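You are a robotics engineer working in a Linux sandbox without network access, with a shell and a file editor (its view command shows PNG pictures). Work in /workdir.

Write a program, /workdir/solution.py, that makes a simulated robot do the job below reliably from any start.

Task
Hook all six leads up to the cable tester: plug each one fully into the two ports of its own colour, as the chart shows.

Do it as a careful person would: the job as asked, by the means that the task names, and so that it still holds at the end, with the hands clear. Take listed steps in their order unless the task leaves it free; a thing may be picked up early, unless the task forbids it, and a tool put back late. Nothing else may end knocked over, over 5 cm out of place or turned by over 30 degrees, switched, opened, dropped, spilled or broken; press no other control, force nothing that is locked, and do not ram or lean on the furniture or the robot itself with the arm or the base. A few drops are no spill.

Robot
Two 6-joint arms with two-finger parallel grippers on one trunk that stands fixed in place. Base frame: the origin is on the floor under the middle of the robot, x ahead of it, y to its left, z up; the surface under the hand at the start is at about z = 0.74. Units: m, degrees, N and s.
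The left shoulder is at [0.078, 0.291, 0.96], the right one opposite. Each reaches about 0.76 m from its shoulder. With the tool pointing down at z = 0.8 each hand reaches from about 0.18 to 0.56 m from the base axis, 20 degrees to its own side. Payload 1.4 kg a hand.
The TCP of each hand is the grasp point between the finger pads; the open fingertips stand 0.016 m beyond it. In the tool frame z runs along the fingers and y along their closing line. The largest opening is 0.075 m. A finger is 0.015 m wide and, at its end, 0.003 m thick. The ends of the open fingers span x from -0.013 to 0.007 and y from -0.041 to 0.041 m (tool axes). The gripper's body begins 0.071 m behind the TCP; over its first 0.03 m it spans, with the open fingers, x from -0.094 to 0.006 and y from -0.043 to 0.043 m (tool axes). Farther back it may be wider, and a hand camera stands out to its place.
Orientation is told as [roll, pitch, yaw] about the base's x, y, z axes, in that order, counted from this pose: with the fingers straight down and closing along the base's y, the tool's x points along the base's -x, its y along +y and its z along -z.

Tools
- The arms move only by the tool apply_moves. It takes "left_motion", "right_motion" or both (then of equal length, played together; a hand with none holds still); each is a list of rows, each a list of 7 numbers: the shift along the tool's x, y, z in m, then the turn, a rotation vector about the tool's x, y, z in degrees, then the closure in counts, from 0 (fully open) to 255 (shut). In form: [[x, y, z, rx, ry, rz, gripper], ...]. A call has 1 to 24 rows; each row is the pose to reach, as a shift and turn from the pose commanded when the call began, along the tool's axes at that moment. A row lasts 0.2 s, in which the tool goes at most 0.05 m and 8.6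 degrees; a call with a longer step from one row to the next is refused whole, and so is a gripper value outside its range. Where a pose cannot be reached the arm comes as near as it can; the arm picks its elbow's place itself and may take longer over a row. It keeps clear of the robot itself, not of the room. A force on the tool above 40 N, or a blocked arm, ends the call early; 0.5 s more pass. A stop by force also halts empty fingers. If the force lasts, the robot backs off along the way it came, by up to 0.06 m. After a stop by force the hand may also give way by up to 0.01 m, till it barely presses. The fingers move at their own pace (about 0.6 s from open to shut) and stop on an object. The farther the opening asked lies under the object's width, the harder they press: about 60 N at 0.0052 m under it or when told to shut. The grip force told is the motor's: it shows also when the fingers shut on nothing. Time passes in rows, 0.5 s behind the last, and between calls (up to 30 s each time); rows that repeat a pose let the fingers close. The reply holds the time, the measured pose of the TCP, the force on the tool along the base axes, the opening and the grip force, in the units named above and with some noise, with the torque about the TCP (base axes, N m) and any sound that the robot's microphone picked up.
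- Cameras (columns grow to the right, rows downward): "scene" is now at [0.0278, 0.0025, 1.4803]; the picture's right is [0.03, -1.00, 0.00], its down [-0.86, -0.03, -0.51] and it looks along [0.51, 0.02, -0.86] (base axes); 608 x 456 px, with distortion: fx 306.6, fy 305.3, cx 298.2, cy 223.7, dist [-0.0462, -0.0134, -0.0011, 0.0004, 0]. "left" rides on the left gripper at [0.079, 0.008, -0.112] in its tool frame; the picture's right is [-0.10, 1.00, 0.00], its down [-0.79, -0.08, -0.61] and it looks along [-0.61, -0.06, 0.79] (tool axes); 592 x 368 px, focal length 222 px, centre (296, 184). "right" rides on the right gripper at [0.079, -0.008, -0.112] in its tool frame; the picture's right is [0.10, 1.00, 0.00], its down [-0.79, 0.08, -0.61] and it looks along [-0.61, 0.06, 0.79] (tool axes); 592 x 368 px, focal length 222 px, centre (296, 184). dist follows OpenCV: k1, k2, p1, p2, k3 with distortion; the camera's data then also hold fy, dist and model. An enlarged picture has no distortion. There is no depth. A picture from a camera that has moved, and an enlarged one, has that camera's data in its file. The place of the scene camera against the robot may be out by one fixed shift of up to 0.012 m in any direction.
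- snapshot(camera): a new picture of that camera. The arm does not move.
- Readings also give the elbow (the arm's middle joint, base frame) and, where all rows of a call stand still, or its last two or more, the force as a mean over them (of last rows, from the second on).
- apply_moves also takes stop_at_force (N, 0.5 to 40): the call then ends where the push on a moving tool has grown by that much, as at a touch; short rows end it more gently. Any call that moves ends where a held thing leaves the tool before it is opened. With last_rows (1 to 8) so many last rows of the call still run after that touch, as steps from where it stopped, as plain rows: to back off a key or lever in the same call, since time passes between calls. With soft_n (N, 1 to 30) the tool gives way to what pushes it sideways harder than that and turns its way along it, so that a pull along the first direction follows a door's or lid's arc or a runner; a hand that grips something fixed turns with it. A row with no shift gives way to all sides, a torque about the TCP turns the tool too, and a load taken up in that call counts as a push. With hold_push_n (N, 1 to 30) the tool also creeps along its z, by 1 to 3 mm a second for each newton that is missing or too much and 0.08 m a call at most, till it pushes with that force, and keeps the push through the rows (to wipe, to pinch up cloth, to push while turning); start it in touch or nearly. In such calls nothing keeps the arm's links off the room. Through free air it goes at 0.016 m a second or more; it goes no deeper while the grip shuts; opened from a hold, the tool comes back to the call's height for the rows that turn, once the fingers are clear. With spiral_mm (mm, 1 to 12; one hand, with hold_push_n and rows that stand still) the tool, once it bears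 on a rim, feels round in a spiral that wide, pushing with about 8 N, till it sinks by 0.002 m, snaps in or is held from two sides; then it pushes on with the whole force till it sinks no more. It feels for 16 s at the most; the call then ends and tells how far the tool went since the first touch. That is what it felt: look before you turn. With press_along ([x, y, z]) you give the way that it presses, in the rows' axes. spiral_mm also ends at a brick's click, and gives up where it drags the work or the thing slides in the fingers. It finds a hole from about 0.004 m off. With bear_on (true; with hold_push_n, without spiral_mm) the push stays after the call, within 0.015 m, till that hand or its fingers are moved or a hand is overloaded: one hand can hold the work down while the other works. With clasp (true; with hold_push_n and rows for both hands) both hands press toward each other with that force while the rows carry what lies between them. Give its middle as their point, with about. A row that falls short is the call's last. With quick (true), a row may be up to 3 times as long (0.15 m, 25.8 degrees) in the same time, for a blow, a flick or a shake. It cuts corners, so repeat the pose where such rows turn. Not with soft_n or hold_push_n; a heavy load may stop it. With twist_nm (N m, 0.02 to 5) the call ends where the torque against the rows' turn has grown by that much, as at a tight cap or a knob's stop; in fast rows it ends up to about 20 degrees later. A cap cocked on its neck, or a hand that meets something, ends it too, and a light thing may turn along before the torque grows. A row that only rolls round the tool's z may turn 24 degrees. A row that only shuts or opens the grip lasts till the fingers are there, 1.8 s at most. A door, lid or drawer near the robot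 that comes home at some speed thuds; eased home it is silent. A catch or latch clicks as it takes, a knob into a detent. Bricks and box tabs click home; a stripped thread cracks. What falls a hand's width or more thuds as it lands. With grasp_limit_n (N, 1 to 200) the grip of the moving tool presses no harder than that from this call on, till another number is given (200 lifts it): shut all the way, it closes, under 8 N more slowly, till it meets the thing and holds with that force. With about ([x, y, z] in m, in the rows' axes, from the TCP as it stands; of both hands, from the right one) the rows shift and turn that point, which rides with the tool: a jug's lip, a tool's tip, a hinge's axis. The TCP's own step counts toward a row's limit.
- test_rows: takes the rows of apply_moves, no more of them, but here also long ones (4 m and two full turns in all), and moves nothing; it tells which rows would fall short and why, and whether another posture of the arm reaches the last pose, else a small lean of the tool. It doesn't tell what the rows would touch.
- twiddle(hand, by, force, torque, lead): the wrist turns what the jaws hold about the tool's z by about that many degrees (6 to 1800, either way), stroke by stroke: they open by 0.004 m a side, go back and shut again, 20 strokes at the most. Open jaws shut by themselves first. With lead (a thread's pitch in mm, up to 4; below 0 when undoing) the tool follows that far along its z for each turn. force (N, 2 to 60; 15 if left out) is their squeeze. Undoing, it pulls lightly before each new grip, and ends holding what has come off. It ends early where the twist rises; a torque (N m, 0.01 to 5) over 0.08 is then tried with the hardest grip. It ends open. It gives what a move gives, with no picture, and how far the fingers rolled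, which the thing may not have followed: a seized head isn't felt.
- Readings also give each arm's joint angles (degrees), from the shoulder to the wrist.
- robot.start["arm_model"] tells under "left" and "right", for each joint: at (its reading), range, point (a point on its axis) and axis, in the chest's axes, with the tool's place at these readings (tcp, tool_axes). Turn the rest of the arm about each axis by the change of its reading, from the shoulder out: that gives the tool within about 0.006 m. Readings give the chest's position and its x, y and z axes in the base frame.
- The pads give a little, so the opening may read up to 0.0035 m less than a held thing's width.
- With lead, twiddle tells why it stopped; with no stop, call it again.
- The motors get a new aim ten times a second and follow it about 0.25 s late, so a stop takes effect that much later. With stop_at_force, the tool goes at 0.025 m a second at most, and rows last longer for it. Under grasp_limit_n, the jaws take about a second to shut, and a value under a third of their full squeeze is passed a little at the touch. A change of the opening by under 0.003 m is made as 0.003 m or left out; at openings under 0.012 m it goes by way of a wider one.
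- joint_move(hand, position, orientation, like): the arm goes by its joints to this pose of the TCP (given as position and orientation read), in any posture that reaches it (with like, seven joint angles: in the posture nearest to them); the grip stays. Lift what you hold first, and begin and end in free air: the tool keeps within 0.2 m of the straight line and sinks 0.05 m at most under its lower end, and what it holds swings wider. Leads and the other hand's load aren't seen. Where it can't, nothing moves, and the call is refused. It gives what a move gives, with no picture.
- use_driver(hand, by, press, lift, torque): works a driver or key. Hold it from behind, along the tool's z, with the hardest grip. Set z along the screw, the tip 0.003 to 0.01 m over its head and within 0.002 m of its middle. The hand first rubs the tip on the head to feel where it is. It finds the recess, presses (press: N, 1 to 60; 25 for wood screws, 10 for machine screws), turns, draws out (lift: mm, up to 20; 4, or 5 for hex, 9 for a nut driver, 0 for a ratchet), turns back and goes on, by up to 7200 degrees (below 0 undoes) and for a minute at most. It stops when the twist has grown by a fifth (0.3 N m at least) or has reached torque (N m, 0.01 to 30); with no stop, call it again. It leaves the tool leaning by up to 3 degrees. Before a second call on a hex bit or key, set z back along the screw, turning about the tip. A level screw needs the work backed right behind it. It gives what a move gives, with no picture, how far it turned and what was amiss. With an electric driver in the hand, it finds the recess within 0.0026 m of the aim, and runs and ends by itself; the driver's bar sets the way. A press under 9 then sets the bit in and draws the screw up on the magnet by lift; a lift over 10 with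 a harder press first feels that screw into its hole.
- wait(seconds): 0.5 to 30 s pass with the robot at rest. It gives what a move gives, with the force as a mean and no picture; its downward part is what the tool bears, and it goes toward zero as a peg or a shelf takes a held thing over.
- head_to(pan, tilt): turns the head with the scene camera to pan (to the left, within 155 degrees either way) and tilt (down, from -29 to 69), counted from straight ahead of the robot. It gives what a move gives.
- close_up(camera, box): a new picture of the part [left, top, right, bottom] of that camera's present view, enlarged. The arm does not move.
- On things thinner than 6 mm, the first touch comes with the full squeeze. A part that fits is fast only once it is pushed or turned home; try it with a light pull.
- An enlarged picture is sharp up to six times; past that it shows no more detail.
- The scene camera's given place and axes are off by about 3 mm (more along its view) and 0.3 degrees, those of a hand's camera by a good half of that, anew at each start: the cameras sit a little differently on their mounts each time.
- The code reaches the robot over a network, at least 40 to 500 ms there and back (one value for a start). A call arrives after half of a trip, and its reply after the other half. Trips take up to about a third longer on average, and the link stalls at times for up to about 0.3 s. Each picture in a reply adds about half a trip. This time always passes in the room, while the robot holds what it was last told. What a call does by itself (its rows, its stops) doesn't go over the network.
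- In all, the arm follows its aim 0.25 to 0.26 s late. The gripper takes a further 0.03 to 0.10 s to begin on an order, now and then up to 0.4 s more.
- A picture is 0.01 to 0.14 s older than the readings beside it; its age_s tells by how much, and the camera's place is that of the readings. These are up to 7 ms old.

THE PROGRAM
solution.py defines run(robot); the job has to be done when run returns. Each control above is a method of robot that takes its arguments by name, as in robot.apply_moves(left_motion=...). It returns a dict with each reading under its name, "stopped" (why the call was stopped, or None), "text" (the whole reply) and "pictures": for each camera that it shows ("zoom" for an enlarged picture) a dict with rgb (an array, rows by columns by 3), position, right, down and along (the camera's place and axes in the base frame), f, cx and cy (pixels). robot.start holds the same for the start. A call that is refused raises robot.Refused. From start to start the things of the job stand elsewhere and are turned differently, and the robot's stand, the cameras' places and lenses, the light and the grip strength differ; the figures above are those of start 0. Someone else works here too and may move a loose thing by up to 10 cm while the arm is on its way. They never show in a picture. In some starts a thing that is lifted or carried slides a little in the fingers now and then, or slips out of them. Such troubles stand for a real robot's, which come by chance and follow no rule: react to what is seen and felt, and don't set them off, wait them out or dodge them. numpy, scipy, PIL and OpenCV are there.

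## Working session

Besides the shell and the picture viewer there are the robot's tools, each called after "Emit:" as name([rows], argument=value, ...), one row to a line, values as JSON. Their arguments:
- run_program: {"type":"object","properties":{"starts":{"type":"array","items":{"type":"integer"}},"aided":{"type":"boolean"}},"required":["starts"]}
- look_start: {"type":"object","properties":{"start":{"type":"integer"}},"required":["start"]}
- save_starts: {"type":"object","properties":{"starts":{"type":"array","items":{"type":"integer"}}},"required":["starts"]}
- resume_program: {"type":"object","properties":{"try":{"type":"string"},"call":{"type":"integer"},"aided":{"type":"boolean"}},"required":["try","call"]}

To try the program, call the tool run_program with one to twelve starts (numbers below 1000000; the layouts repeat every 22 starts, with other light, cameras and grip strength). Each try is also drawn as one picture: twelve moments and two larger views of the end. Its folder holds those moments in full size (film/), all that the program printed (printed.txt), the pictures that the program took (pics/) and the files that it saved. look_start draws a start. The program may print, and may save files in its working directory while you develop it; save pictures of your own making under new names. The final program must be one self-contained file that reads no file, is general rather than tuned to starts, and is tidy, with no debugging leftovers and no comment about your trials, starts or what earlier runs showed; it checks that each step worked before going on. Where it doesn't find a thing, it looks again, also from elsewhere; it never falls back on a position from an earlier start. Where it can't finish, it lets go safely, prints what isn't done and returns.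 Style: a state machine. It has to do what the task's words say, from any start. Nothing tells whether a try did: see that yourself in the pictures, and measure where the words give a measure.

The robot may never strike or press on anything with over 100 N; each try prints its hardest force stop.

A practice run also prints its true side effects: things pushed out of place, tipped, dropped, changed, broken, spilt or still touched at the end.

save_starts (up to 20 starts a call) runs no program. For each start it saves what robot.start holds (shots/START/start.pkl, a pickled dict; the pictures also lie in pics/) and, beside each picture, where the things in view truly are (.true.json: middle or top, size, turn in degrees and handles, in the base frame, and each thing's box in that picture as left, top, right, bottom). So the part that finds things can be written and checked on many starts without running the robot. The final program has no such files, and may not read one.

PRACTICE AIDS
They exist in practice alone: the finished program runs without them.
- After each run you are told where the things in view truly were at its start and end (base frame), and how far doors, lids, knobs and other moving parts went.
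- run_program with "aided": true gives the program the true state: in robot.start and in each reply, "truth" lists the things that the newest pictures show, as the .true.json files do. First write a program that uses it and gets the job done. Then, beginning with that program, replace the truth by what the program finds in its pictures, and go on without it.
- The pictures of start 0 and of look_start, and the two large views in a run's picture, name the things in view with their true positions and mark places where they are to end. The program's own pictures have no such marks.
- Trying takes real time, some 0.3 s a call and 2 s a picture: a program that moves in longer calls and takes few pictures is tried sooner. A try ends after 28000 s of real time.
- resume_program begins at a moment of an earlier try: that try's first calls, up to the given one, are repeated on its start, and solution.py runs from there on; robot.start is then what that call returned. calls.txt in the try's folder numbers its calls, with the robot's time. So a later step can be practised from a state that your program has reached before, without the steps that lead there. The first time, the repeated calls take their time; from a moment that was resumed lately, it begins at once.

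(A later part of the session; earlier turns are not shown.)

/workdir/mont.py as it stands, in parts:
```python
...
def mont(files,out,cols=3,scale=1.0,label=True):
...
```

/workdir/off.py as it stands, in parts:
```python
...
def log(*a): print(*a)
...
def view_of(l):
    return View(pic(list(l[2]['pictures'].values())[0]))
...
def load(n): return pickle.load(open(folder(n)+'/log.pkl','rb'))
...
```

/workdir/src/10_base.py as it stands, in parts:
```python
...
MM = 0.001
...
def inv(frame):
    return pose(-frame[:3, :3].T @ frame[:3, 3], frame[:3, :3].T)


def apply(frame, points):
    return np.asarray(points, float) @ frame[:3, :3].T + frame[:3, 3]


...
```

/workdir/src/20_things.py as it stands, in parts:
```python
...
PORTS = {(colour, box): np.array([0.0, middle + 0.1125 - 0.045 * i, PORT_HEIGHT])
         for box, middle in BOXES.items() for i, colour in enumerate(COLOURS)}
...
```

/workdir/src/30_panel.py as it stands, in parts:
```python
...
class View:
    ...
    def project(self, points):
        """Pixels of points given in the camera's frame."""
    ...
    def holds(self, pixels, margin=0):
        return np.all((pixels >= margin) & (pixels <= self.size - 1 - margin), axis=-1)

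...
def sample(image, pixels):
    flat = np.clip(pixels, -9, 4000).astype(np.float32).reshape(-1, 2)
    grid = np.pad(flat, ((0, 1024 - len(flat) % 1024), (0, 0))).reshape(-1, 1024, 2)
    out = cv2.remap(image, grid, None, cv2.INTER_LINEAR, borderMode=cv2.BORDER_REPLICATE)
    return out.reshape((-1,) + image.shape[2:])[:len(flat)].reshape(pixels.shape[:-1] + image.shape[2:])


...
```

View /workdir/v/a.png

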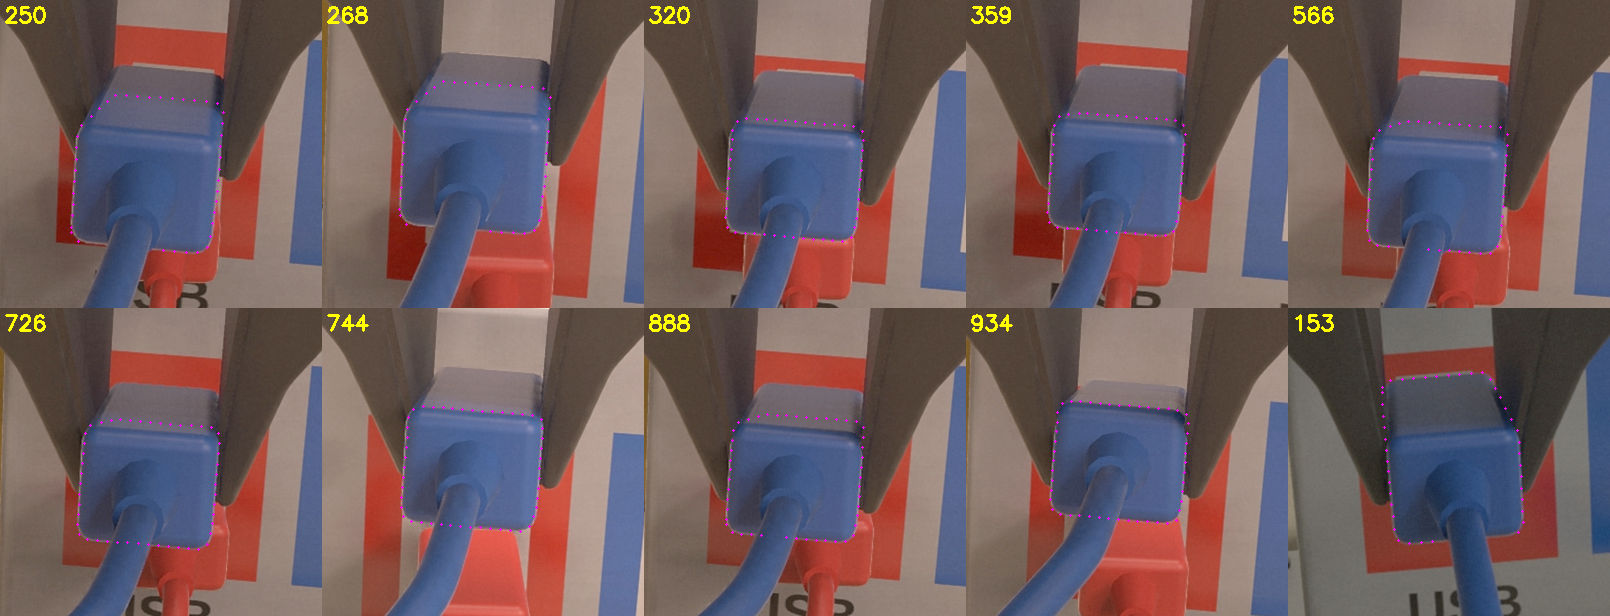

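```bash
cd /workdir && cat src/30_panel.py | head -120; grep -n "def hue_likeness" -A14 src/*.py; cat off.py; cat t25.py t26.py | head -60
```

```text
# --------------------------------------------------------------------------
# Pictures, and the camera's pose from the pattern round the ports
# --------------------------------------------------------------------------

class View:
    """A picture, its lens and the camera's pose as the robot reads it."""

    def __init__(self, picture):
        self.rgb = np.asarray(picture["rgb"], np.float32)
        self.size = np.array(self.rgb.shape[1::-1])
        self.focal = np.array([picture["f"], picture.get("fy", picture["f"])])
        self.centre = np.array([picture["cx"], picture["cy"]]) - 0.5
        self.dist = picture.get("dist")
        axes = np.array([picture[name] for name in ("right", "down", "along")]).T
        self.read = pose(picture["position"], Rotation.from_matrix(axes).as_matrix())

    def project(self, points):
        """Pixels of points given in the camera's frame."""
        xy = points[..., :2] / np.maximum(points[..., 2:], 0.005)
        if self.dist is not None:
            k1, k2, p1, p2, k3 = self.dist
            x, y = xy[..., 0], xy[..., 1]
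            r2 = np.minimum(x * x + y * y, 2.2)
            gain = 1 + r2 * (k1 + r2 * (k2 + r2 * k3))
            xy = np.stack([x * gain + 2 * p1 * x * y + p2 * (r2 + 2 * x * x),
                           y * gain + p1 * (r2 + 2 * y * y) + 2 * p2 * x * y], -1)
        return xy * self.focal + self.centre

    def project_each(self, to_cameras, points):
        """Pixels of the same points under each of many poses."""
        return self.project(apply_each(to_cameras, points))

    def holds(self, pixels, margin=0):
        return np.all((pixels >= margin) & (pixels <= self.size - 1 - margin), axis=-1)

    def box_around(self, pixel, zoom):
        """The part of this view that a close-up of the given power would show."""
        half = self.size / zoom / 2
        middle = np.clip(pixel, half, self.size - half)
        return [int(round(x)) for x in np.r_[middle - half, middle + half]]


def sample(image, pixels):
    flat = np.clip(pixels, -9, 4000).astype(np.float32).reshape(-1, 2)
    grid = np.pad(flat, ((0, 1024 - len(flat) % 1024), (0, 0))).reshape(-1, 1024, 2)
    out = cv2.remap(image, grid, None, cv2.INTER_LINEAR, borderMode=cv2.BORDER_REPLICATE)
    return out.reshape((-1,) + image.shape[2:])[:len(flat)].reshape(pixels.shape[:-1] + image.shape[2:])


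def ramp(value, low, high):
    return np.clip((value - low) / (high - low), 0, 1)


def log_colour(rgb):
    return np.log(np.asarray(rgb, np.float32) + 12)


def hue_likeness(rgb, colour, ramps=VIVID):
    """How much pixels look red, blue, green or yellow, from 0 to 1."""
    r, g, b = rgb[..., 0], rgb[..., 1], rgb[..., 2]
    if colour == "yellow":
        excess = np.minimum(r, g) - b
    else:
        own, *rest = {"red": (r, g, b), "green": (g, r, b), "blue": (b, r, g)}[colour]
        excess = own - np.maximum(*rest)
    return ramp(excess / (np.maximum(np.maximum(r, g), b) + 12), *ramps[colour])


def edge_centres(windows):
    """Where the colour changes in profiles sampled each half pixel, from their middles."""
    light = (windows / 255) ** 2.2
    change = light[:, -3:].mean(1) - light[:, :3].mean(1)
    slope = np.maximum(np.einsum("nmc,nc->nm", np.diff(light, axis=1), change), 0) ** 2 + 1e-18
    places = (np.arange(slope.shape[1]) - (slope.shape[1] - 1) / 2) / 2
    return slope @ places / slope.sum(1)


class Edges:
    """Model points with the places where their edges were found in a view."""

    def __init__(self, view, points, found, normals, weights):
        self.view, self.points, self.found, self.normals, self.weights = view, points, found, normals, weights

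    def misses(self, to_camera):
        return ((self.view.project(apply(to_camera, self.points)) - self.found) * self.normals).sum(1)


def fit_edges(views, find, to_camera, start, prior, doubt, reaches):
    """Robust pose fit. Returns the pose, its information matrix and the points that agree."""
    current = start
    for reach in reaches:
        edges = [find(view, to_camera(current), reach) for view in views]
        trust = np.concatenate([e.weights for e in edges])

        def misses(frame):
            return np.concatenate([e.misses(to_camera(frame)) for e in edges])

        for step in range(4):
            miss = misses(current)
            slope = np.stack([(misses(nudged(current, d)) - miss) / 1e-5 for d in np.eye(6) * 1e-5], 1)
            weight = trust / (1 + (miss / max(0.45, reach * 0.6 ** (step + 1))) ** 2) ** 2 / 0.5 ** 2
            information = slope.T @ (slope * weight[:, None])
            pull = offset(current, prior) / doubt ** 2 - slope.T @ (weight * miss)
            current = nudged(current, np.linalg.solve(information + np.diag(doubt ** -2.0), pull))
    return current, information, np.vstack([e.points for e in edges])[np.abs(misses(current)) < 0.9]


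class Outline:
    """Points on known edges, each with its direction and the colour step across it."""

    def __init__(self, segments):
        rows = [(a + (b - a) * (i + 1) / (count + 1), unit(b - a), log_colour(PAINT[outer]) - log_colour(PAINT[inner]))
                for a, b, inner, outer, count in segments for i in range(count)]
        self.points, self.ways, self.steps = (np.array(column) for column in zip(*rows))

    def seen(self, view, to_camera):
        """The points' pixels, and the outward normals of the edges there."""
        pixels = view.project(apply(to_camera, self.points))
        way = unit(view.project(apply(to_camera, self.points + self.ways * MM)) - pixels)
        return pixels, np.c_[way[:, 1], -way[:, 0]]
src/30_panel.py:58:def hue_likeness(rgb, colour, ramps=VIVID):
src/30_panel.py-59-    """How much pixels look red, blue, green or yellow, from 0 to 1."""
src/30_panel.py-60-    r, g, b = rgb[..., 0], rgb[..., 1], rgb[..., 2]
src/30_panel.py-61-    if colour == "yellow":
src/30_panel.py-62-        excess = np.minimum(r, g) - b
src/30_panel.py-63-    else:
src/30_panel.py-64-        own, *rest = {"red": (r, g, b), "green": (g, r, b), "blue": (b, r, g)}[colour]
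src/30_panel.py-65-        excess = own - np.maximum(*rest)
src/30_panel.py-66-    return ramp(excess / (np.maximum(np.maximum(r, g), b) + 12), *ramps[colour])
src/30_panel.py-67-
src/30_panel.py-68-
src/30_panel.py-69-def edge_centres(windows):
src/30_panel.py-70-    """Where the colour changes in profiles sampled each half pixel, from their middles."""
src/30_panel.py-71-    light = (windows / 255) ** 2.2
src/30_panel.py-72-    change = light[:, -3:].mean(1) - light[:, :3].mean(1)
import glob,pickle,sys,time
for _f in sorted(glob.glob('/workdir/src/*.py')): exec(compile(open(_f).read(),_f,'exec'))
import mont
np.set_printoptions(precision=2,suppress=True,linewidth=220)
def log(*a): print(*a)
def tag(**k): pass
def pic(p):
    if p['rgb'].ndim<3: p=dict(p,rgb=cv2.imdecode(p['rgb'],1)[:,:,::-1])
    return p
def view_of(l):
    return View(pic(list(l[2]['pictures'].values())[0]))
def folder(n):
    n=str(n).split('_'); return glob.glob('/workdir/runs/%03d_%s'%(int(n[0]),'start'+n[1] if n[1:] else '*'))[0]
def load(n): return pickle.load(open(folder(n)+'/log.pkl','rb'))
def show(d):
    if d.shape==(4,4): return np.r_[d[:3,3]/MM,angles(d)].round(1)
    return np.r_[d[:3]/MM,np.degrees(d[3:])].round(1)
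def bgr(v,gamma=1): return np.ascontiguousarray((255*(v.rgb/255)**gamma).astype(np.uint8)[:,:,::-1])
from off import *
import collections
data=[]
for d in sorted(glob.glob('runs/015_*')+glob.glob('runs/020_*')):
    L=pickle.load(open(d+'/log.pkl','rb'))
    data+=[(d[5:],i,l) for i,l in enumerate(L) if 'fit' in l[3]]
pickle.dump(data,open('fits.pkl','wb'))
def hue(rgb,c):
    r,g,b=rgb.T; lv=rgb.max(-1)+12
    return {'red':r-np.maximum(g,b),'blue':b-np.maximum(r,g),'green':g-np.maximum(r,b),'yellow':np.minimum(r,g)-b}[c]/lv
res=collections.defaultdict(list)
for d,i,l in data:
    t=l[3]; c=t['colour']
    if c in('black','white') or t['mount'][2,3]>.06 or abs(t['guess'][1,3])>.002: continue
    k=PLUGS[c]; v=view_of(l); H=t['guess'] if c=='blue' else t['fit']
    p=np.array([[-.006,y,k.height/2] for y in (-.001,0,.001)])
    res[c].append(hue(sample(v.rgb,v.project(apply(inv(t['mount'])@H,p))),c).mean())
for c,v in res.items(): print(c,np.sort(v)[::2])
from off import *
data=pickle.load(open('fits.pkl','rb')); P=dict(PALE); ims=[]; sh=[]
for d,i,l in data:
    t=l[3]; c=t['colour']; hand=not(t['mount'][2,3]>.06 or abs(t['guess'][1,3])>.002)
    if c in('black','white') or (not hand and abs(t['guess'][2,3]-PLUGS[c].height/2)>1e-4): continue
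    v=view_of(l); out=[]
    for R in (VIVID,P):
        PALE.update(R); out.append(Silhouette(c).fit(v,inv(t['mount']),t['guess'],*((HAND_SEARCH,spread([3,.5,3],[1,8,1])) if hand else (TABLE_SEARCH,TABLE_DOUBT))))
    df=show(offset(out[0][0],out[1][0])); sh.append((hand,out[0][1],out[1][1]))
    if (np.abs(df[:3]).max()>1.5 or np.abs(df[3:]).max()>2.5) or out[1][1]<out[0][1]-.12:
        print(d,i,c,'H' if hand else 'T',df,'%.2f %.2f'%(out[0][1],out[1][1]),show(out[1][0])[4])
        im=bgr(v,.7)
        for (H,_),col in zip(out,((255,0,255),(0,255,0))):
            for p in Silhouette(c).rim(v,inv(t['mount'])@H)[1][::2]: cv2.circle(im,tuple(p.round().astype(int)),2,col,-1)
        im=np.ascontiguousarray(im[::-1,::-1][30:-30,135:-135]); cv2.putText(im,d[1:3]+d[9:]+' '+str(i),(4,22),0,.7,(0,255,255),2); ims.append(im)
sh=np.array(sh); print(sh[sh[:,0]==1].mean(0),sh[sh[:,0]==0].mean(0))
mont.mont(ims,'v/a.png',8,.7)
```

```bash
cd /workdir && sed -n 120,190p src/30_panel.py; cat src/60_head.py
```

```text
        return pixels, np.c_[way[:, 1], -way[:, 0]]

    def find(self, view, to_camera, reach):
        pixels, normals = self.seen(view, to_camera)
        along = np.arange(-reach - 3, reach + 3.01, 0.5)
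        profile = sample(view.rgb, pixels[:, None] + along[None, :, None] * normals[:, None])
        logs, end = log_colour(profile), len(along) - 6
        step = sum(logs[:, 6 + k:end + k] - logs[:, 6 - k:end - k] for k in (2, 3, 4, 5)) / 4
        size = np.linalg.norm(self.steps, axis=1)[:, None]
        like = np.einsum("nmc,nc->nm", step, self.steps) / size
        unlike = np.sqrt(np.maximum((step ** 2).sum(-1) - like ** 2, 0))
        score = (np.minimum(like, 2.6 * size - like) - unlike) / size
        in_view = view.holds(pixels, 5) & (apply(to_camera, self.points)[:, 2] > 0.03)
        keep = np.flatnonzero((score.max(1) > 0.3) & in_view)
        best = score.argmax(1)[keep]
        place = along[best + 6] + edge_centres(profile[keep[:, None], best[:, None] + np.arange(13)])
        return Edges(view, self.points[keep], pixels[keep] + place[:, None] * normals[keep], normals[keep],
                     np.minimum(size[keep, 0] / 0.8, 1) ** 2)


def port_outline():
    segments = []
    for (colour, _), port in PORTS.items():
        for half, low, high, *look in ((19, -19, 25, colour, "grey", 7), (12, -11, 11.3, "plate", colour, 4)):
            corners = port + np.array([[0, -half, low], [0, half, low], [0, half, high], [0, -half, high]]) * MM
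            segments += [(a, b, *look) for a, b in zip(corners, np.roll(corners, -1, axis=0))]
    return Outline(segments)


PORT_OUTLINE = port_outline()
ON_PAINT = np.array([[0, y, z] for y, z in ((-15, -15), (15, -15), (-15.5, 0), (15.5, 0),
                                            (-13, 18), (0, 18), (13, 18))]) * MM
OFF_PAINT = np.array([[0, y, z] for y, z in ((-24, 3), (24, 3), (0, -25), (0, 31), (-7, 6), (7, 6))]) * MM


def best_panel_pose(view, to_cameras):
    """Index of the world-to-camera pose that lays the coloured squares best on the picture."""
    soft = cv2.GaussianBlur(view.rgb, (0, 0), 0.8)
    score = 0
    for colour in ("red", "blue", "yellow", "green"):
        likeness = cv2.GaussianBlur(hue_likeness(soft, colour), (0, 0), 1.0)
        ports = np.array([PORTS[colour, box] for box in BOXES])[:, None]
        for points, weight in ((ON_PAINT, 1.0), (OFF_PAINT, -0.7)):
            pixels = view.project_each(to_cameras, (ports + points).reshape(-1, 3))
            score = score + weight * (sample(likeness, pixels) * view.holds(pixels)).sum(1)
    return int(np.argmax(score))


def pose_grid(shifts, turns):
    """All poses made of the listed shifts and turns (degrees) along and about x, y and z."""
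    grid = np.stack(np.meshgrid(*shifts, *turns, indexing="ij"), -1).reshape(-1, 6).astype(float)
    poses = np.tile(np.eye(4), (len(grid), 1, 1))
    poses[:, :3, :3] = Rotation.from_rotvec(grid[:, 3:], degrees=True).as_matrix()
    poses[:, :3, 3] = grid[:, :3]
    return poses


def span(reach, step):
    return np.arange(-round(reach / step), round(reach / step) + 1) * step


def search_camera(view, camera):
    """A rough pose of a hand camera whose given pose may be many degrees out."""
    to_camera = inv(camera)
    for grid in (pose_grid([0, 0, 0], [span(10, 0.8), span(10, 0.8), span(9, 3)]),
                 pose_grid([span(0.024, 0.006), 0, span(0.021, 0.007)], [span(1, 0.5), span(6, 0.6), span(2, 1)])):
        choices = grid @ to_camera
        to_camera = choices[best_panel_pose(view, choices)]
    return inv(to_camera)


class Head:
    """The scene camera, tied to the world frame by the ports that it sees."""

    def __init__(self, link):
        self.link = link
        self.view = self.fronts = self.base = None

    def find_tester(self, pan, tilt):
        self.link.call("head_to", pan=pan, tilt=tilt)
        view = self.link.snapshot("scene")
        guess = pose([0.55, 0.0, TABLE_HEIGHT])
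        for grid in (pose_grid([span(0.2, 0.01), span(0.36, 0.012), 0], [0, 0, span(12, 4)]),
                     pose_grid([span(0.024, 0.003), span(0.015, 0.003), 0], [0, 0, span(5, 0.5)])):
            guess = (guess @ grid)[best_panel_pose(view, inv(view.read) @ guess @ grid)]
        to_camera = inv(view.read) @ guess
        zooms = [self.link.close_up("scene", view.box_around(view.project(apply(to_camera, [0, y, 0.045])), 4.2))
                 for y in BOXES.values()]
        tester, _, agreeing = fit_edges(zooms, PORT_OUTLINE.find, lambda p: inv(view.read) @ p, guess, guess,
                                        spread(15, [0.4, 0.3, 3]), (12, 7, 4, 2))
        log("tester", show(tester), len(agreeing))
        tag(base=inv(tester))
        if min((agreeing[:, 1] > 0).sum(), (agreeing[:, 1] < 0).sum()) < 120:
            return False
        self.view, self.fronts, self.base = view, dict(zip(BOXES, zooms)), inv(tester)
        return True

    def survey(self, wide=False):
        """Maps the table before the ports from close-ups, or if wide all of it that the map holds."""
        to_camera = inv(self.base @ self.view.read)
        spots = patch([-0.06, -0.26], [-0.42, -0.14, 0.14, 0.42]) if wide else patch([-0.15], [-0.3, 0, 0.3])
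        views = [self.link.close_up("scene", self.view.box_around(pixel, self.view.size[0] / self.view.focal[0] * 1.5))
                 for pixel in self.view.project(apply(to_camera, spots))]
        tag(to_camera=to_camera, views=len(views), base=self.base)
        return TableMap(views, to_camera, self.base)

    def plug_gap(self, colour, box):
        """How far a plug stands off its port in the newest look at the tester; infinite if none is there."""
        grid = pose_grid([np.arange(-PLUGS[colour].pin, 3 * MM, 0.5 * MM), span(MM, 0.5 * MM), 0], [0, 0, span(3, 1.5)])
        plug, score = Silhouette(colour).search(self.fronts[box], inv(self.base @ self.view.read),
                                                pose(PORTS[colour, box]), grid)
        log("   gap", colour, box, -plug[0, 3] / MM, score)
        return -plug[0, 3] if score > 0.38 else np.inf
```

```bash
cd /workdir && cat > t27.py <<'E'
from off import *
G=np.array([p+np.array([0,y,z])*MM for p in PORTS.values() for y,z in ((22.5,10),(-22.5,10),(22.5,-8),(-22.5,-8))])
out={}
for d in sorted(glob.glob('runs/015_*')+glob.glob('runs/020_*')+glob.glob('runs/021_*')):
    L=pickle.load(open(d+'/log.pkl','rb')); s=d[5:]+' '
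    for side in('left','right'):
        R=[]
        for l in [l for l in L if 'seen' in l[3] and l[1]['camera']==side][::3]:
            v=view_of(l); pc=apply(inv(l[3]['seen']@l[3]['mount']),G); px=v.project(pc); ok=v.holds(px,3)&(pc[:,2]>.03)
            c=sample(v.rgb,px[ok])+1; R.append(np.median(c/c.mean(1,keepdims=True),0))
        R=np.array(R); s+='%s %s %s  '%(R[0],np.median(R,0),(R.std(0)*100).round(1)); out[d[5:],side]=R[0]
    print(s)
pickle.dump(out,open('greys.pkl','wb'))
E
python3 t27.py
```

```text
015_start0 [1.02 0.99 1.  ] [1.01 0.99 1.  ] [1.1 0.8 1.8]  [1.05 1.01 0.94] [1.02 1.01 0.97] [1.4 0.9 1.8]  
015_start1 [1.03 1.01 0.95] [1.03 1.01 0.96] [1.2 0.4 1.6]  [1.04 1.01 0.96] [1.02 1.01 0.98] [1.  0.5 1.1]  
015_start10 [1.05 1.02 0.93] [1.04 1.01 0.95] [1.6 0.4 3.1]  [1.05 1.01 0.94] [1.03 1.02 0.95] [1.1 0.4 1.4]  
015_start3 [0.99 1.03 0.98] [0.99 1.03 0.98] [1.3 0.6 1.8]  [1.03 1.03 0.96] [1.01 1.03 0.96] [0.9 0.3 0.7]  
015_start5 [1.01 1.02 0.97] [1.01 1.01 0.97] [0.6 0.4 0.7]  [1.08 1.02 0.91] [1.04 1.02 0.94] [1.4 0.3 1.4]  
015_start8 [1.04 1.01 0.94] [1.03 1.01 0.95] [1.  0.3 0.7]  [1.04 1.01 0.96] [1.02 1.01 0.97] [1.5 0.4 1.8]  
020_start0 [1.02 0.99 1.  ] [1.01 0.99 1.  ] [0.9 0.4 1.2]  [1.04 1.02 0.94] [1.02 1.01 0.97] [1.1 0.6 1.1]  
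020_start1 [1.03 1.01 0.95] [1.03 1.01 0.96] [0.5 0.5 1.5]  [1.03 1.01 0.97] [1.01 1.   0.99] [1.2 0.6 1.6]  
020_start10 [1.05 1.01 0.93] [1.03 1.01 0.95] [1.  0.5 1.1]  [1.04 1.02 0.95] [1.02 1.02 0.96] [0.9 0.4 0.8]  
020_start3 [1.   1.03 0.97] [0.99 1.03 0.98] [0.9 0.5 1.4]  [1.02 1.03 0.96] [1.01 1.03 0.96] [1.2 0.4 1.7]  
020_start5 [1.01 1.02 0.97] [1.02 1.01 0.97] [2.  0.9 3.1]  [1.08 1.02 0.91] [1.05 1.02 0.93] [1.3 0.3 1.6]  
020_start6 [1.08 1.02 0.9 ] [1.07 1.02 0.91] [1.1 0.5 1.6]  [1.03 1.02 0.95] [1.02 1.02 0.96] [0.8 0.6 1.1]  
020_start7 [0.99 1.02 0.98] [0.98 1.02 0.99] [1.5 0.4 2. ]  [1.05 1.03 0.93] [1.03 1.03 0.94] [1.4 0.4 1.9]  
020_start8 [1.04 1.02 0.94] [1.03 1.02 0.95] [1.2 0.6 1.4]  [1.04 1.01 0.96] [1.02 1.01 0.97] [1.  0.4 1. ]  
021_start22 [1.07 0.99 0.92] [1.07 1.   0.93] [1.3 0.6 1.9]  [1.03 1.01 0.97] [1.01 1.   0.98] [0.8 0.3 0.9]  
021_start24 [1.05 1.03 0.92] [1.03 1.02 0.94] [1.1 0.6 1.2]  [1.04 1.03 0.93] [1.03 1.02 0.95] [0.8 0.3 1.1]  
021_start26 [1.05 1.01 0.95] [1.01 1.01 0.97] [1.1 0.4 1.1]  [1.05 1.01 0.94] [1.04 1.01 0.95] [0.7 0.5 1.6]  
021_start27 [1.07 1.01 0.92] [1.08 1.   0.92] [2.  0.4 2.3]  [1.07 1.01 0.92] [1.05 1.01 0.93] [1.5 0.8 2.7]  
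021_start28 [1.06 1.02 0.92] [1.05 1.01 0.94] [1.  0.7 2.1]  [1.2  0.98 0.84] [1.17 0.97 0.85] [1.5 0.3 2. ]  
021_start29 [1.07 1.02 0.91] [1.06 1.01 0.92] [1.7 0.4 2. ]  [1.11 1.01 0.88] [1.1  1.01 0.9 ] [1.6 0.4 2. ]  
021_start31 [1.08 1.01 0.91] [1.08 1.02 0.87] [1.4 0.9 2.9]  [1.06 1.02 0.91] [1.06 1.02 0.93] [0.5 0.2 0.6]  
021_start32 [1.05 1.01 0.93] [1.03 1.01 0.96] [1.  0.5 1.4]  [1.09 1.01 0.91] [1.07 1.01 0.92] [1.1 0.5 1.6]  
```

Emit:
save_starts(starts=[28,29,44,45,46,47,48,49,50,51,52,53,54,66,67,68,69,70,71,72])

```text
shots/28: start.pkl, pics/000_scene.true.json, pics/000_right.true.json, pics/000_left.true.json
shots/29: start.pkl, pics/000_scene.true.json, pics/000_right.true.json, pics/000_left.true.json
shots/44: start.pkl, pics/000_scene.true.json, pics/000_right.true.json, pics/000_left.true.json
shots/45: start.pkl, pics/000_scene.true.json, pics/000_right.true.json, pics/000_left.true.json
shots/46: start.pkl, pics/000_scene.true.json, pics/000_right.true.json, pics/000_left.true.json
shots/47: start.pkl, pics/000_scene.true.json, pics/000_right.true.json, pics/000_left.true.json
shots/48: start.pkl, pics/000_scene.true.json, pics/000_right.true.json, pics/000_left.true.json
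shots/49: start.pkl, pics/000_scene.true.json, pics/000_right.true.json, pics/000_left.true.json
shots/50: start.pkl, pics/000_scene.true.json, pics/000_right.true.json, pics/000_left.true.json
shots/51: start.pkl, pics/000_scene.true.json, pics/000_right.true.json, pics/000_left.true.json
shots/52: start.pkl, pics/000_scene.true.json, pics/000_right.true.json, pics/000_left.true.json
shots/53: start.pkl, pics/000_scene.true.json, pics/000_right.true.json, pics/000_left.true.json
shots/54: start.pkl, pics/000_scene.true.json, pics/000_right.true.json, pics/000_left.true.json
shots/66: start.pkl, pics/000_scene.true.json, pics/000_right.true.json, pics/000_left.true.json
shots/67: start.pkl, pics/000_scene.true.json, pics/000_right.true.json, pics/000_left.true.json
shots/68: start.pkl, pics/000_scene.true.json, pics/000_right.true.json, pics/000_left.true.json
shots/69: start.pkl, pics/000_scene.true.json, pics/000_right.true.json, pics/000_left.true.json
shots/70: start.pkl, pics/000_scene.true.json, pics/000_right.true.json, pics/000_left.true.json
shots/71: start.pkl, pics/000_scene.true.json, pics/000_right.true.json, pics/000_left.true.json
shots/72: start.pkl, pics/000_scene.true.json, pics/000_right.true.json, pics/000_left.true.json
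```

Emit:
save_starts(starts=[2200,2201,2202,2203,2204,2205,2206,2207,2208,2209,2210,220000,220001,220002,220003,220004,220005,220006,220007,220008])

```text
shots/2200: start.pkl, pics/000_scene.true.json, pics/000_right.true.json, pics/000_left.true.json
shots/2201: start.pkl, pics/000_scene.true.json, pics/000_right.true.json, pics/000_left.true.json
shots/2202: start.pkl, pics/000_scene.true.json, pics/000_right.true.json, pics/000_left.true.json
shots/2203: start.pkl, pics/000_scene.true.json, pics/000_right.true.json, pics/000_left.true.json
shots/2204: start.pkl, pics/000_scene.true.json, pics/000_right.true.json, pics/000_left.true.json
shots/2205: start.pkl, pics/000_scene.true.json, pics/000_right.true.json, pics/000_left.true.json
shots/2206: start.pkl, pics/000_scene.true.json, pics/000_right.true.json, pics/000_left.true.json
shots/2207: start.pkl, pics/000_scene.true.json, pics/000_right.true.json, pics/000_left.true.json
shots/2208: start.pkl, pics/000_scene.true.json, pics/000_right.true.json, pics/000_left.true.json
shots/2209: start.pkl, pics/000_scene.true.json, pics/000_right.true.json, pics/000_left.true.json
shots/2210: start.pkl, pics/000_scene.true.json, pics/000_right.true.json, pics/000_left.true.json
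shots/220000: start.pkl, pics/000_scene.true.json, pics/000_right.true.json, pics/000_left.true.json
shots/220001: start.pkl, pics/000_scene.true.json, pics/000_right.true.json, pics/000_left.true.json
shots/220002: start.pkl, pics/000_scene.true.json, pics/000_right.true.json, pics/000_left.true.json
shots/220003: start.pkl, pics/000_scene.true.json, pics/000_right.true.json, pics/000_left.true.json
shots/220004: start.pkl, pics/000_scene.true.json, pics/000_right.true.json, pics/000_left.true.json
shots/220005: start.pkl, pics/000_scene.true.json, pics/000_right.true.json, pics/000_left.true.json
shots/220006: start.pkl, pics/000_scene.true.json, pics/000_right.true.json, pics/000_left.true.json
shots/220007: start.pkl, pics/000_scene.true.json, pics/000_right.true.json, pics/000_left.true.json
shots/220008: start.pkl, pics/000_scene.true.json, pics/000_right.true.json, pics/000_left.true.json
```

```bash
cd /workdir && ls shots | tr '\n' ' '; cat > t28.py <<'E'
from off import *
import os
ims=[]
for s in sorted(map(int,os.listdir('shots'))):
    st=pickle.load(open('shots/%d/start.pkl'%s,'rb')); o='%6d '%s
    for c in('scene','left','right'):
        a=np.asarray(st['pictures'][c]['rgb'],float); h,w=a.shape[:2]; a=a[h//4:h*3//4,w//8:-w//8].reshape(-1,3)+1
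        o+=' %s %3d'%(np.median(a/a.mean(1,keepdims=True),0),np.median(a))
    print(o)
    if s>21:
        im=np.ascontiguousarray(cv2.resize(np.asarray(st['pictures']['scene']['rgb'])[:,:,::-1],(240,180),interpolation=cv2.INTER_AREA)); cv2.putText(im,str(s),(4,18),0,.6,(0,255,255),2); ims.append(im)
mont.mont(ims,'v/a.png',8,1)
E
python3 t28.py
```

```text
0 1 10 2 2200 220000 220001 220002 220003 220004 220005 220006 220007 220008 2201 2202 2203 2204 2205 2206 2207 2208 2209 2210 28 29 3 4 44 45 46 47 48 49 5 50 51 52 53 54 6 66 67 68 69 7 70 71 72 8 9      0  [1.13 1.02 0.85] 113 [1.09 1.01 0.9 ] 126 [1.09 1.02 0.88] 135
     1  [1.08 1.02 0.89] 127 [1.11 1.02 0.87] 169 [1.08 1.02 0.89] 150
     2  [1.11 1.02 0.86] 115 [1.12 1.01 0.88] 152 [1.09 1.02 0.88] 138
     3  [1.1  1.03 0.86] 125 [1.06 1.04 0.9 ] 153 [1.08 1.04 0.88] 125
     4  [1.1  1.04 0.86] 130 [1.11 1.04 0.85] 140 [1.13 1.03 0.84] 153
     5  [1.1  1.04 0.86] 107 [1.09 1.03 0.88] 126 [1.13 1.03 0.84] 121
     6  [1.15 1.02 0.82]  76 [1.15 1.04 0.81] 110 [1.08 1.03 0.88] 109
     7  [1.06 1.03 0.9 ] 129 [1.06 1.04 0.9 ] 161 [1.11 1.04 0.85] 122
     8  [1.1  1.02 0.87] 144 [1.1  1.03 0.87] 142 [1.08 1.03 0.89] 180
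     9  [1.08 1.02 0.89] 121 [1.11 1.02 0.87] 141 [1.07 1.03 0.9 ] 138
    10  [1.1  1.03 0.87] 161 [1.08 1.02 0.91] 137 [1.1  1.03 0.87] 138
    28  [1.09 1.02 0.88]  95 [1.12 1.03 0.84] 107 [1.24 0.98 0.77] 121
    29  [1.1  1.02 0.87]  97 [1.14 1.03 0.83] 135 [1.17 1.02 0.81] 115
    44  [1.15 1.03 0.82] 124 [1.11 1.04 0.85] 139 [1.11 1.04 0.85] 139
    45  [1.13 1.02 0.85] 122 [1.12 1.01 0.86] 133 [1.12 1.02 0.86] 149
    46  [1.11 1.01 0.87] 134 [1.1  1.01 0.91] 166 [1.12 1.02 0.86] 117
    47  [1.11 1.02 0.86] 123 [1.14 1.02 0.84] 139 [1.11 1.03 0.86] 137
    48  [1.09 1.01 0.89] 134 [1.12 1.02 0.86] 135 [1.06 1.02 0.91] 135
    49  [1.11 1.01 0.88] 104 [1.12 1.02 0.85] 134 [1.13 1.02 0.85] 132
    50  [1.12 1.02 0.85] 128 [1.11 1.03 0.86] 135 [1.07 1.04 0.88] 137
    51  [1.08 1.01 0.9 ] 120 [1.12 1.01 0.86] 122 [1.11 1.01 0.87] 111
    52  [1.11 1.03 0.86] 129 [1.09 1.01 0.91] 125 [1.12 1.02 0.85] 150
    53  [1.1  1.01 0.89] 133 [1.06 1.02 0.91] 133 [1.04 1.02 0.94] 108
    54  [1.06 1.02 0.91] 127 [1.1  1.03 0.87] 145 [1.06 1.04 0.9 ] 149
    66  [1.14 1.01 0.84] 124 [1.11 1.02 0.87] 133 [1.14 1.02 0.84] 121
    67  [1.1  1.02 0.87] 114 [1.12 1.02 0.86] 155 [1.11 1.02 0.87] 128
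    68  [1.1  1.01 0.88] 111 [1.1  1.01 0.9 ] 114 [1.09 1.02 0.89] 134
    69  [1.17 1.02 0.81] 132 [1.13 1.02 0.84] 149 [1.11 1.03 0.86] 140
    70  [1.06 1.02 0.91] 111 [1.08 1.03 0.89] 147 [1.09 1.02 0.89] 139
    71  [1.09 1.04 0.87] 134 [1.07 1.03 0.9 ] 128 [1.1  1.03 0.87] 141
    72  [1.14 1.02 0.84] 139 [1.13 1.03 0.84] 135 [1.14 1.03 0.84] 157
  2200  [1.15 1.02 0.83] 138 [1.11 1.02 0.87] 142 [1.15 1.01 0.83] 164
  2201  [1.17 1.02 0.81] 146 [1.18 1.01 0.81] 138 [1.16 1.01 0.83] 165
  2202  [1.12 1.02 0.86] 139 [1.16 1.01 0.84] 132 [1.14 1.01 0.84] 135
  2203  [1.09 1.02 0.89] 128 [1.11 1.01 0.87] 138 [1.13 1.01 0.86] 123
  2204  [1.06 1.02 0.91] 127 [1.06 1.02 0.92] 135 [1.05 1.03 0.91] 125
  2205  [1.05 1.01 0.93] 115 [1.11 1.   0.9 ] 127 [1.08 1.01 0.9 ] 136
  2206  [1.12 1.04 0.84] 127 [1.09 1.04 0.87] 134 [1.09 1.03 0.88] 155
  2207  [1.14 1.02 0.84]  97 [1.11 1.03 0.86] 117 [1.15 1.01 0.83] 125
  2208  [1.13 1.03 0.84] 142 [1.13 1.03 0.84] 171 [1.13 1.03 0.84] 173
  2209  [1.15 1.03 0.82] 136 [1.13 1.03 0.84] 145 [1.16 1.03 0.81] 137
  2210  [1.02 1.02 0.95] 130 [1.06 1.03 0.93] 125 [1.12 1.02 0.86] 124
220000  [1.1  1.02 0.88] 124 [1.08 1.02 0.9 ] 139 [1.11 1.03 0.87] 133
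220001  [1.09 1.03 0.88] 104 [1.06 1.04 0.9 ] 132 [1.07 1.02 0.9 ] 126
220002  [1.13 1.02 0.84]  97 [1.21 1.   0.79] 124 [1.14 1.02 0.84] 142
220003  [1.1  1.02 0.89] 147 [1.11 1.02 0.86] 146 [1.12 1.02 0.85] 149
220004  [1.07 1.03 0.89] 112 [1.11 1.03 0.85] 155 [1.12 1.03 0.85] 151
220005  [1.1  1.02 0.88] 119 [1.05 1.03 0.93] 136 [1.08 1.02 0.89] 126
220006  [1.11 1.03 0.85] 117 [1.11 1.04 0.85] 129 [1.12 1.04 0.84] 111
220007  [1.12 1.01 0.87] 121 [1.16 1.   0.84] 169 [1.1  1.02 0.88] 129
220008  [1.1  1.03 0.87] 152 [1.1  1.02 0.9 ] 130 [1.1  1.03 0.86] 131
```

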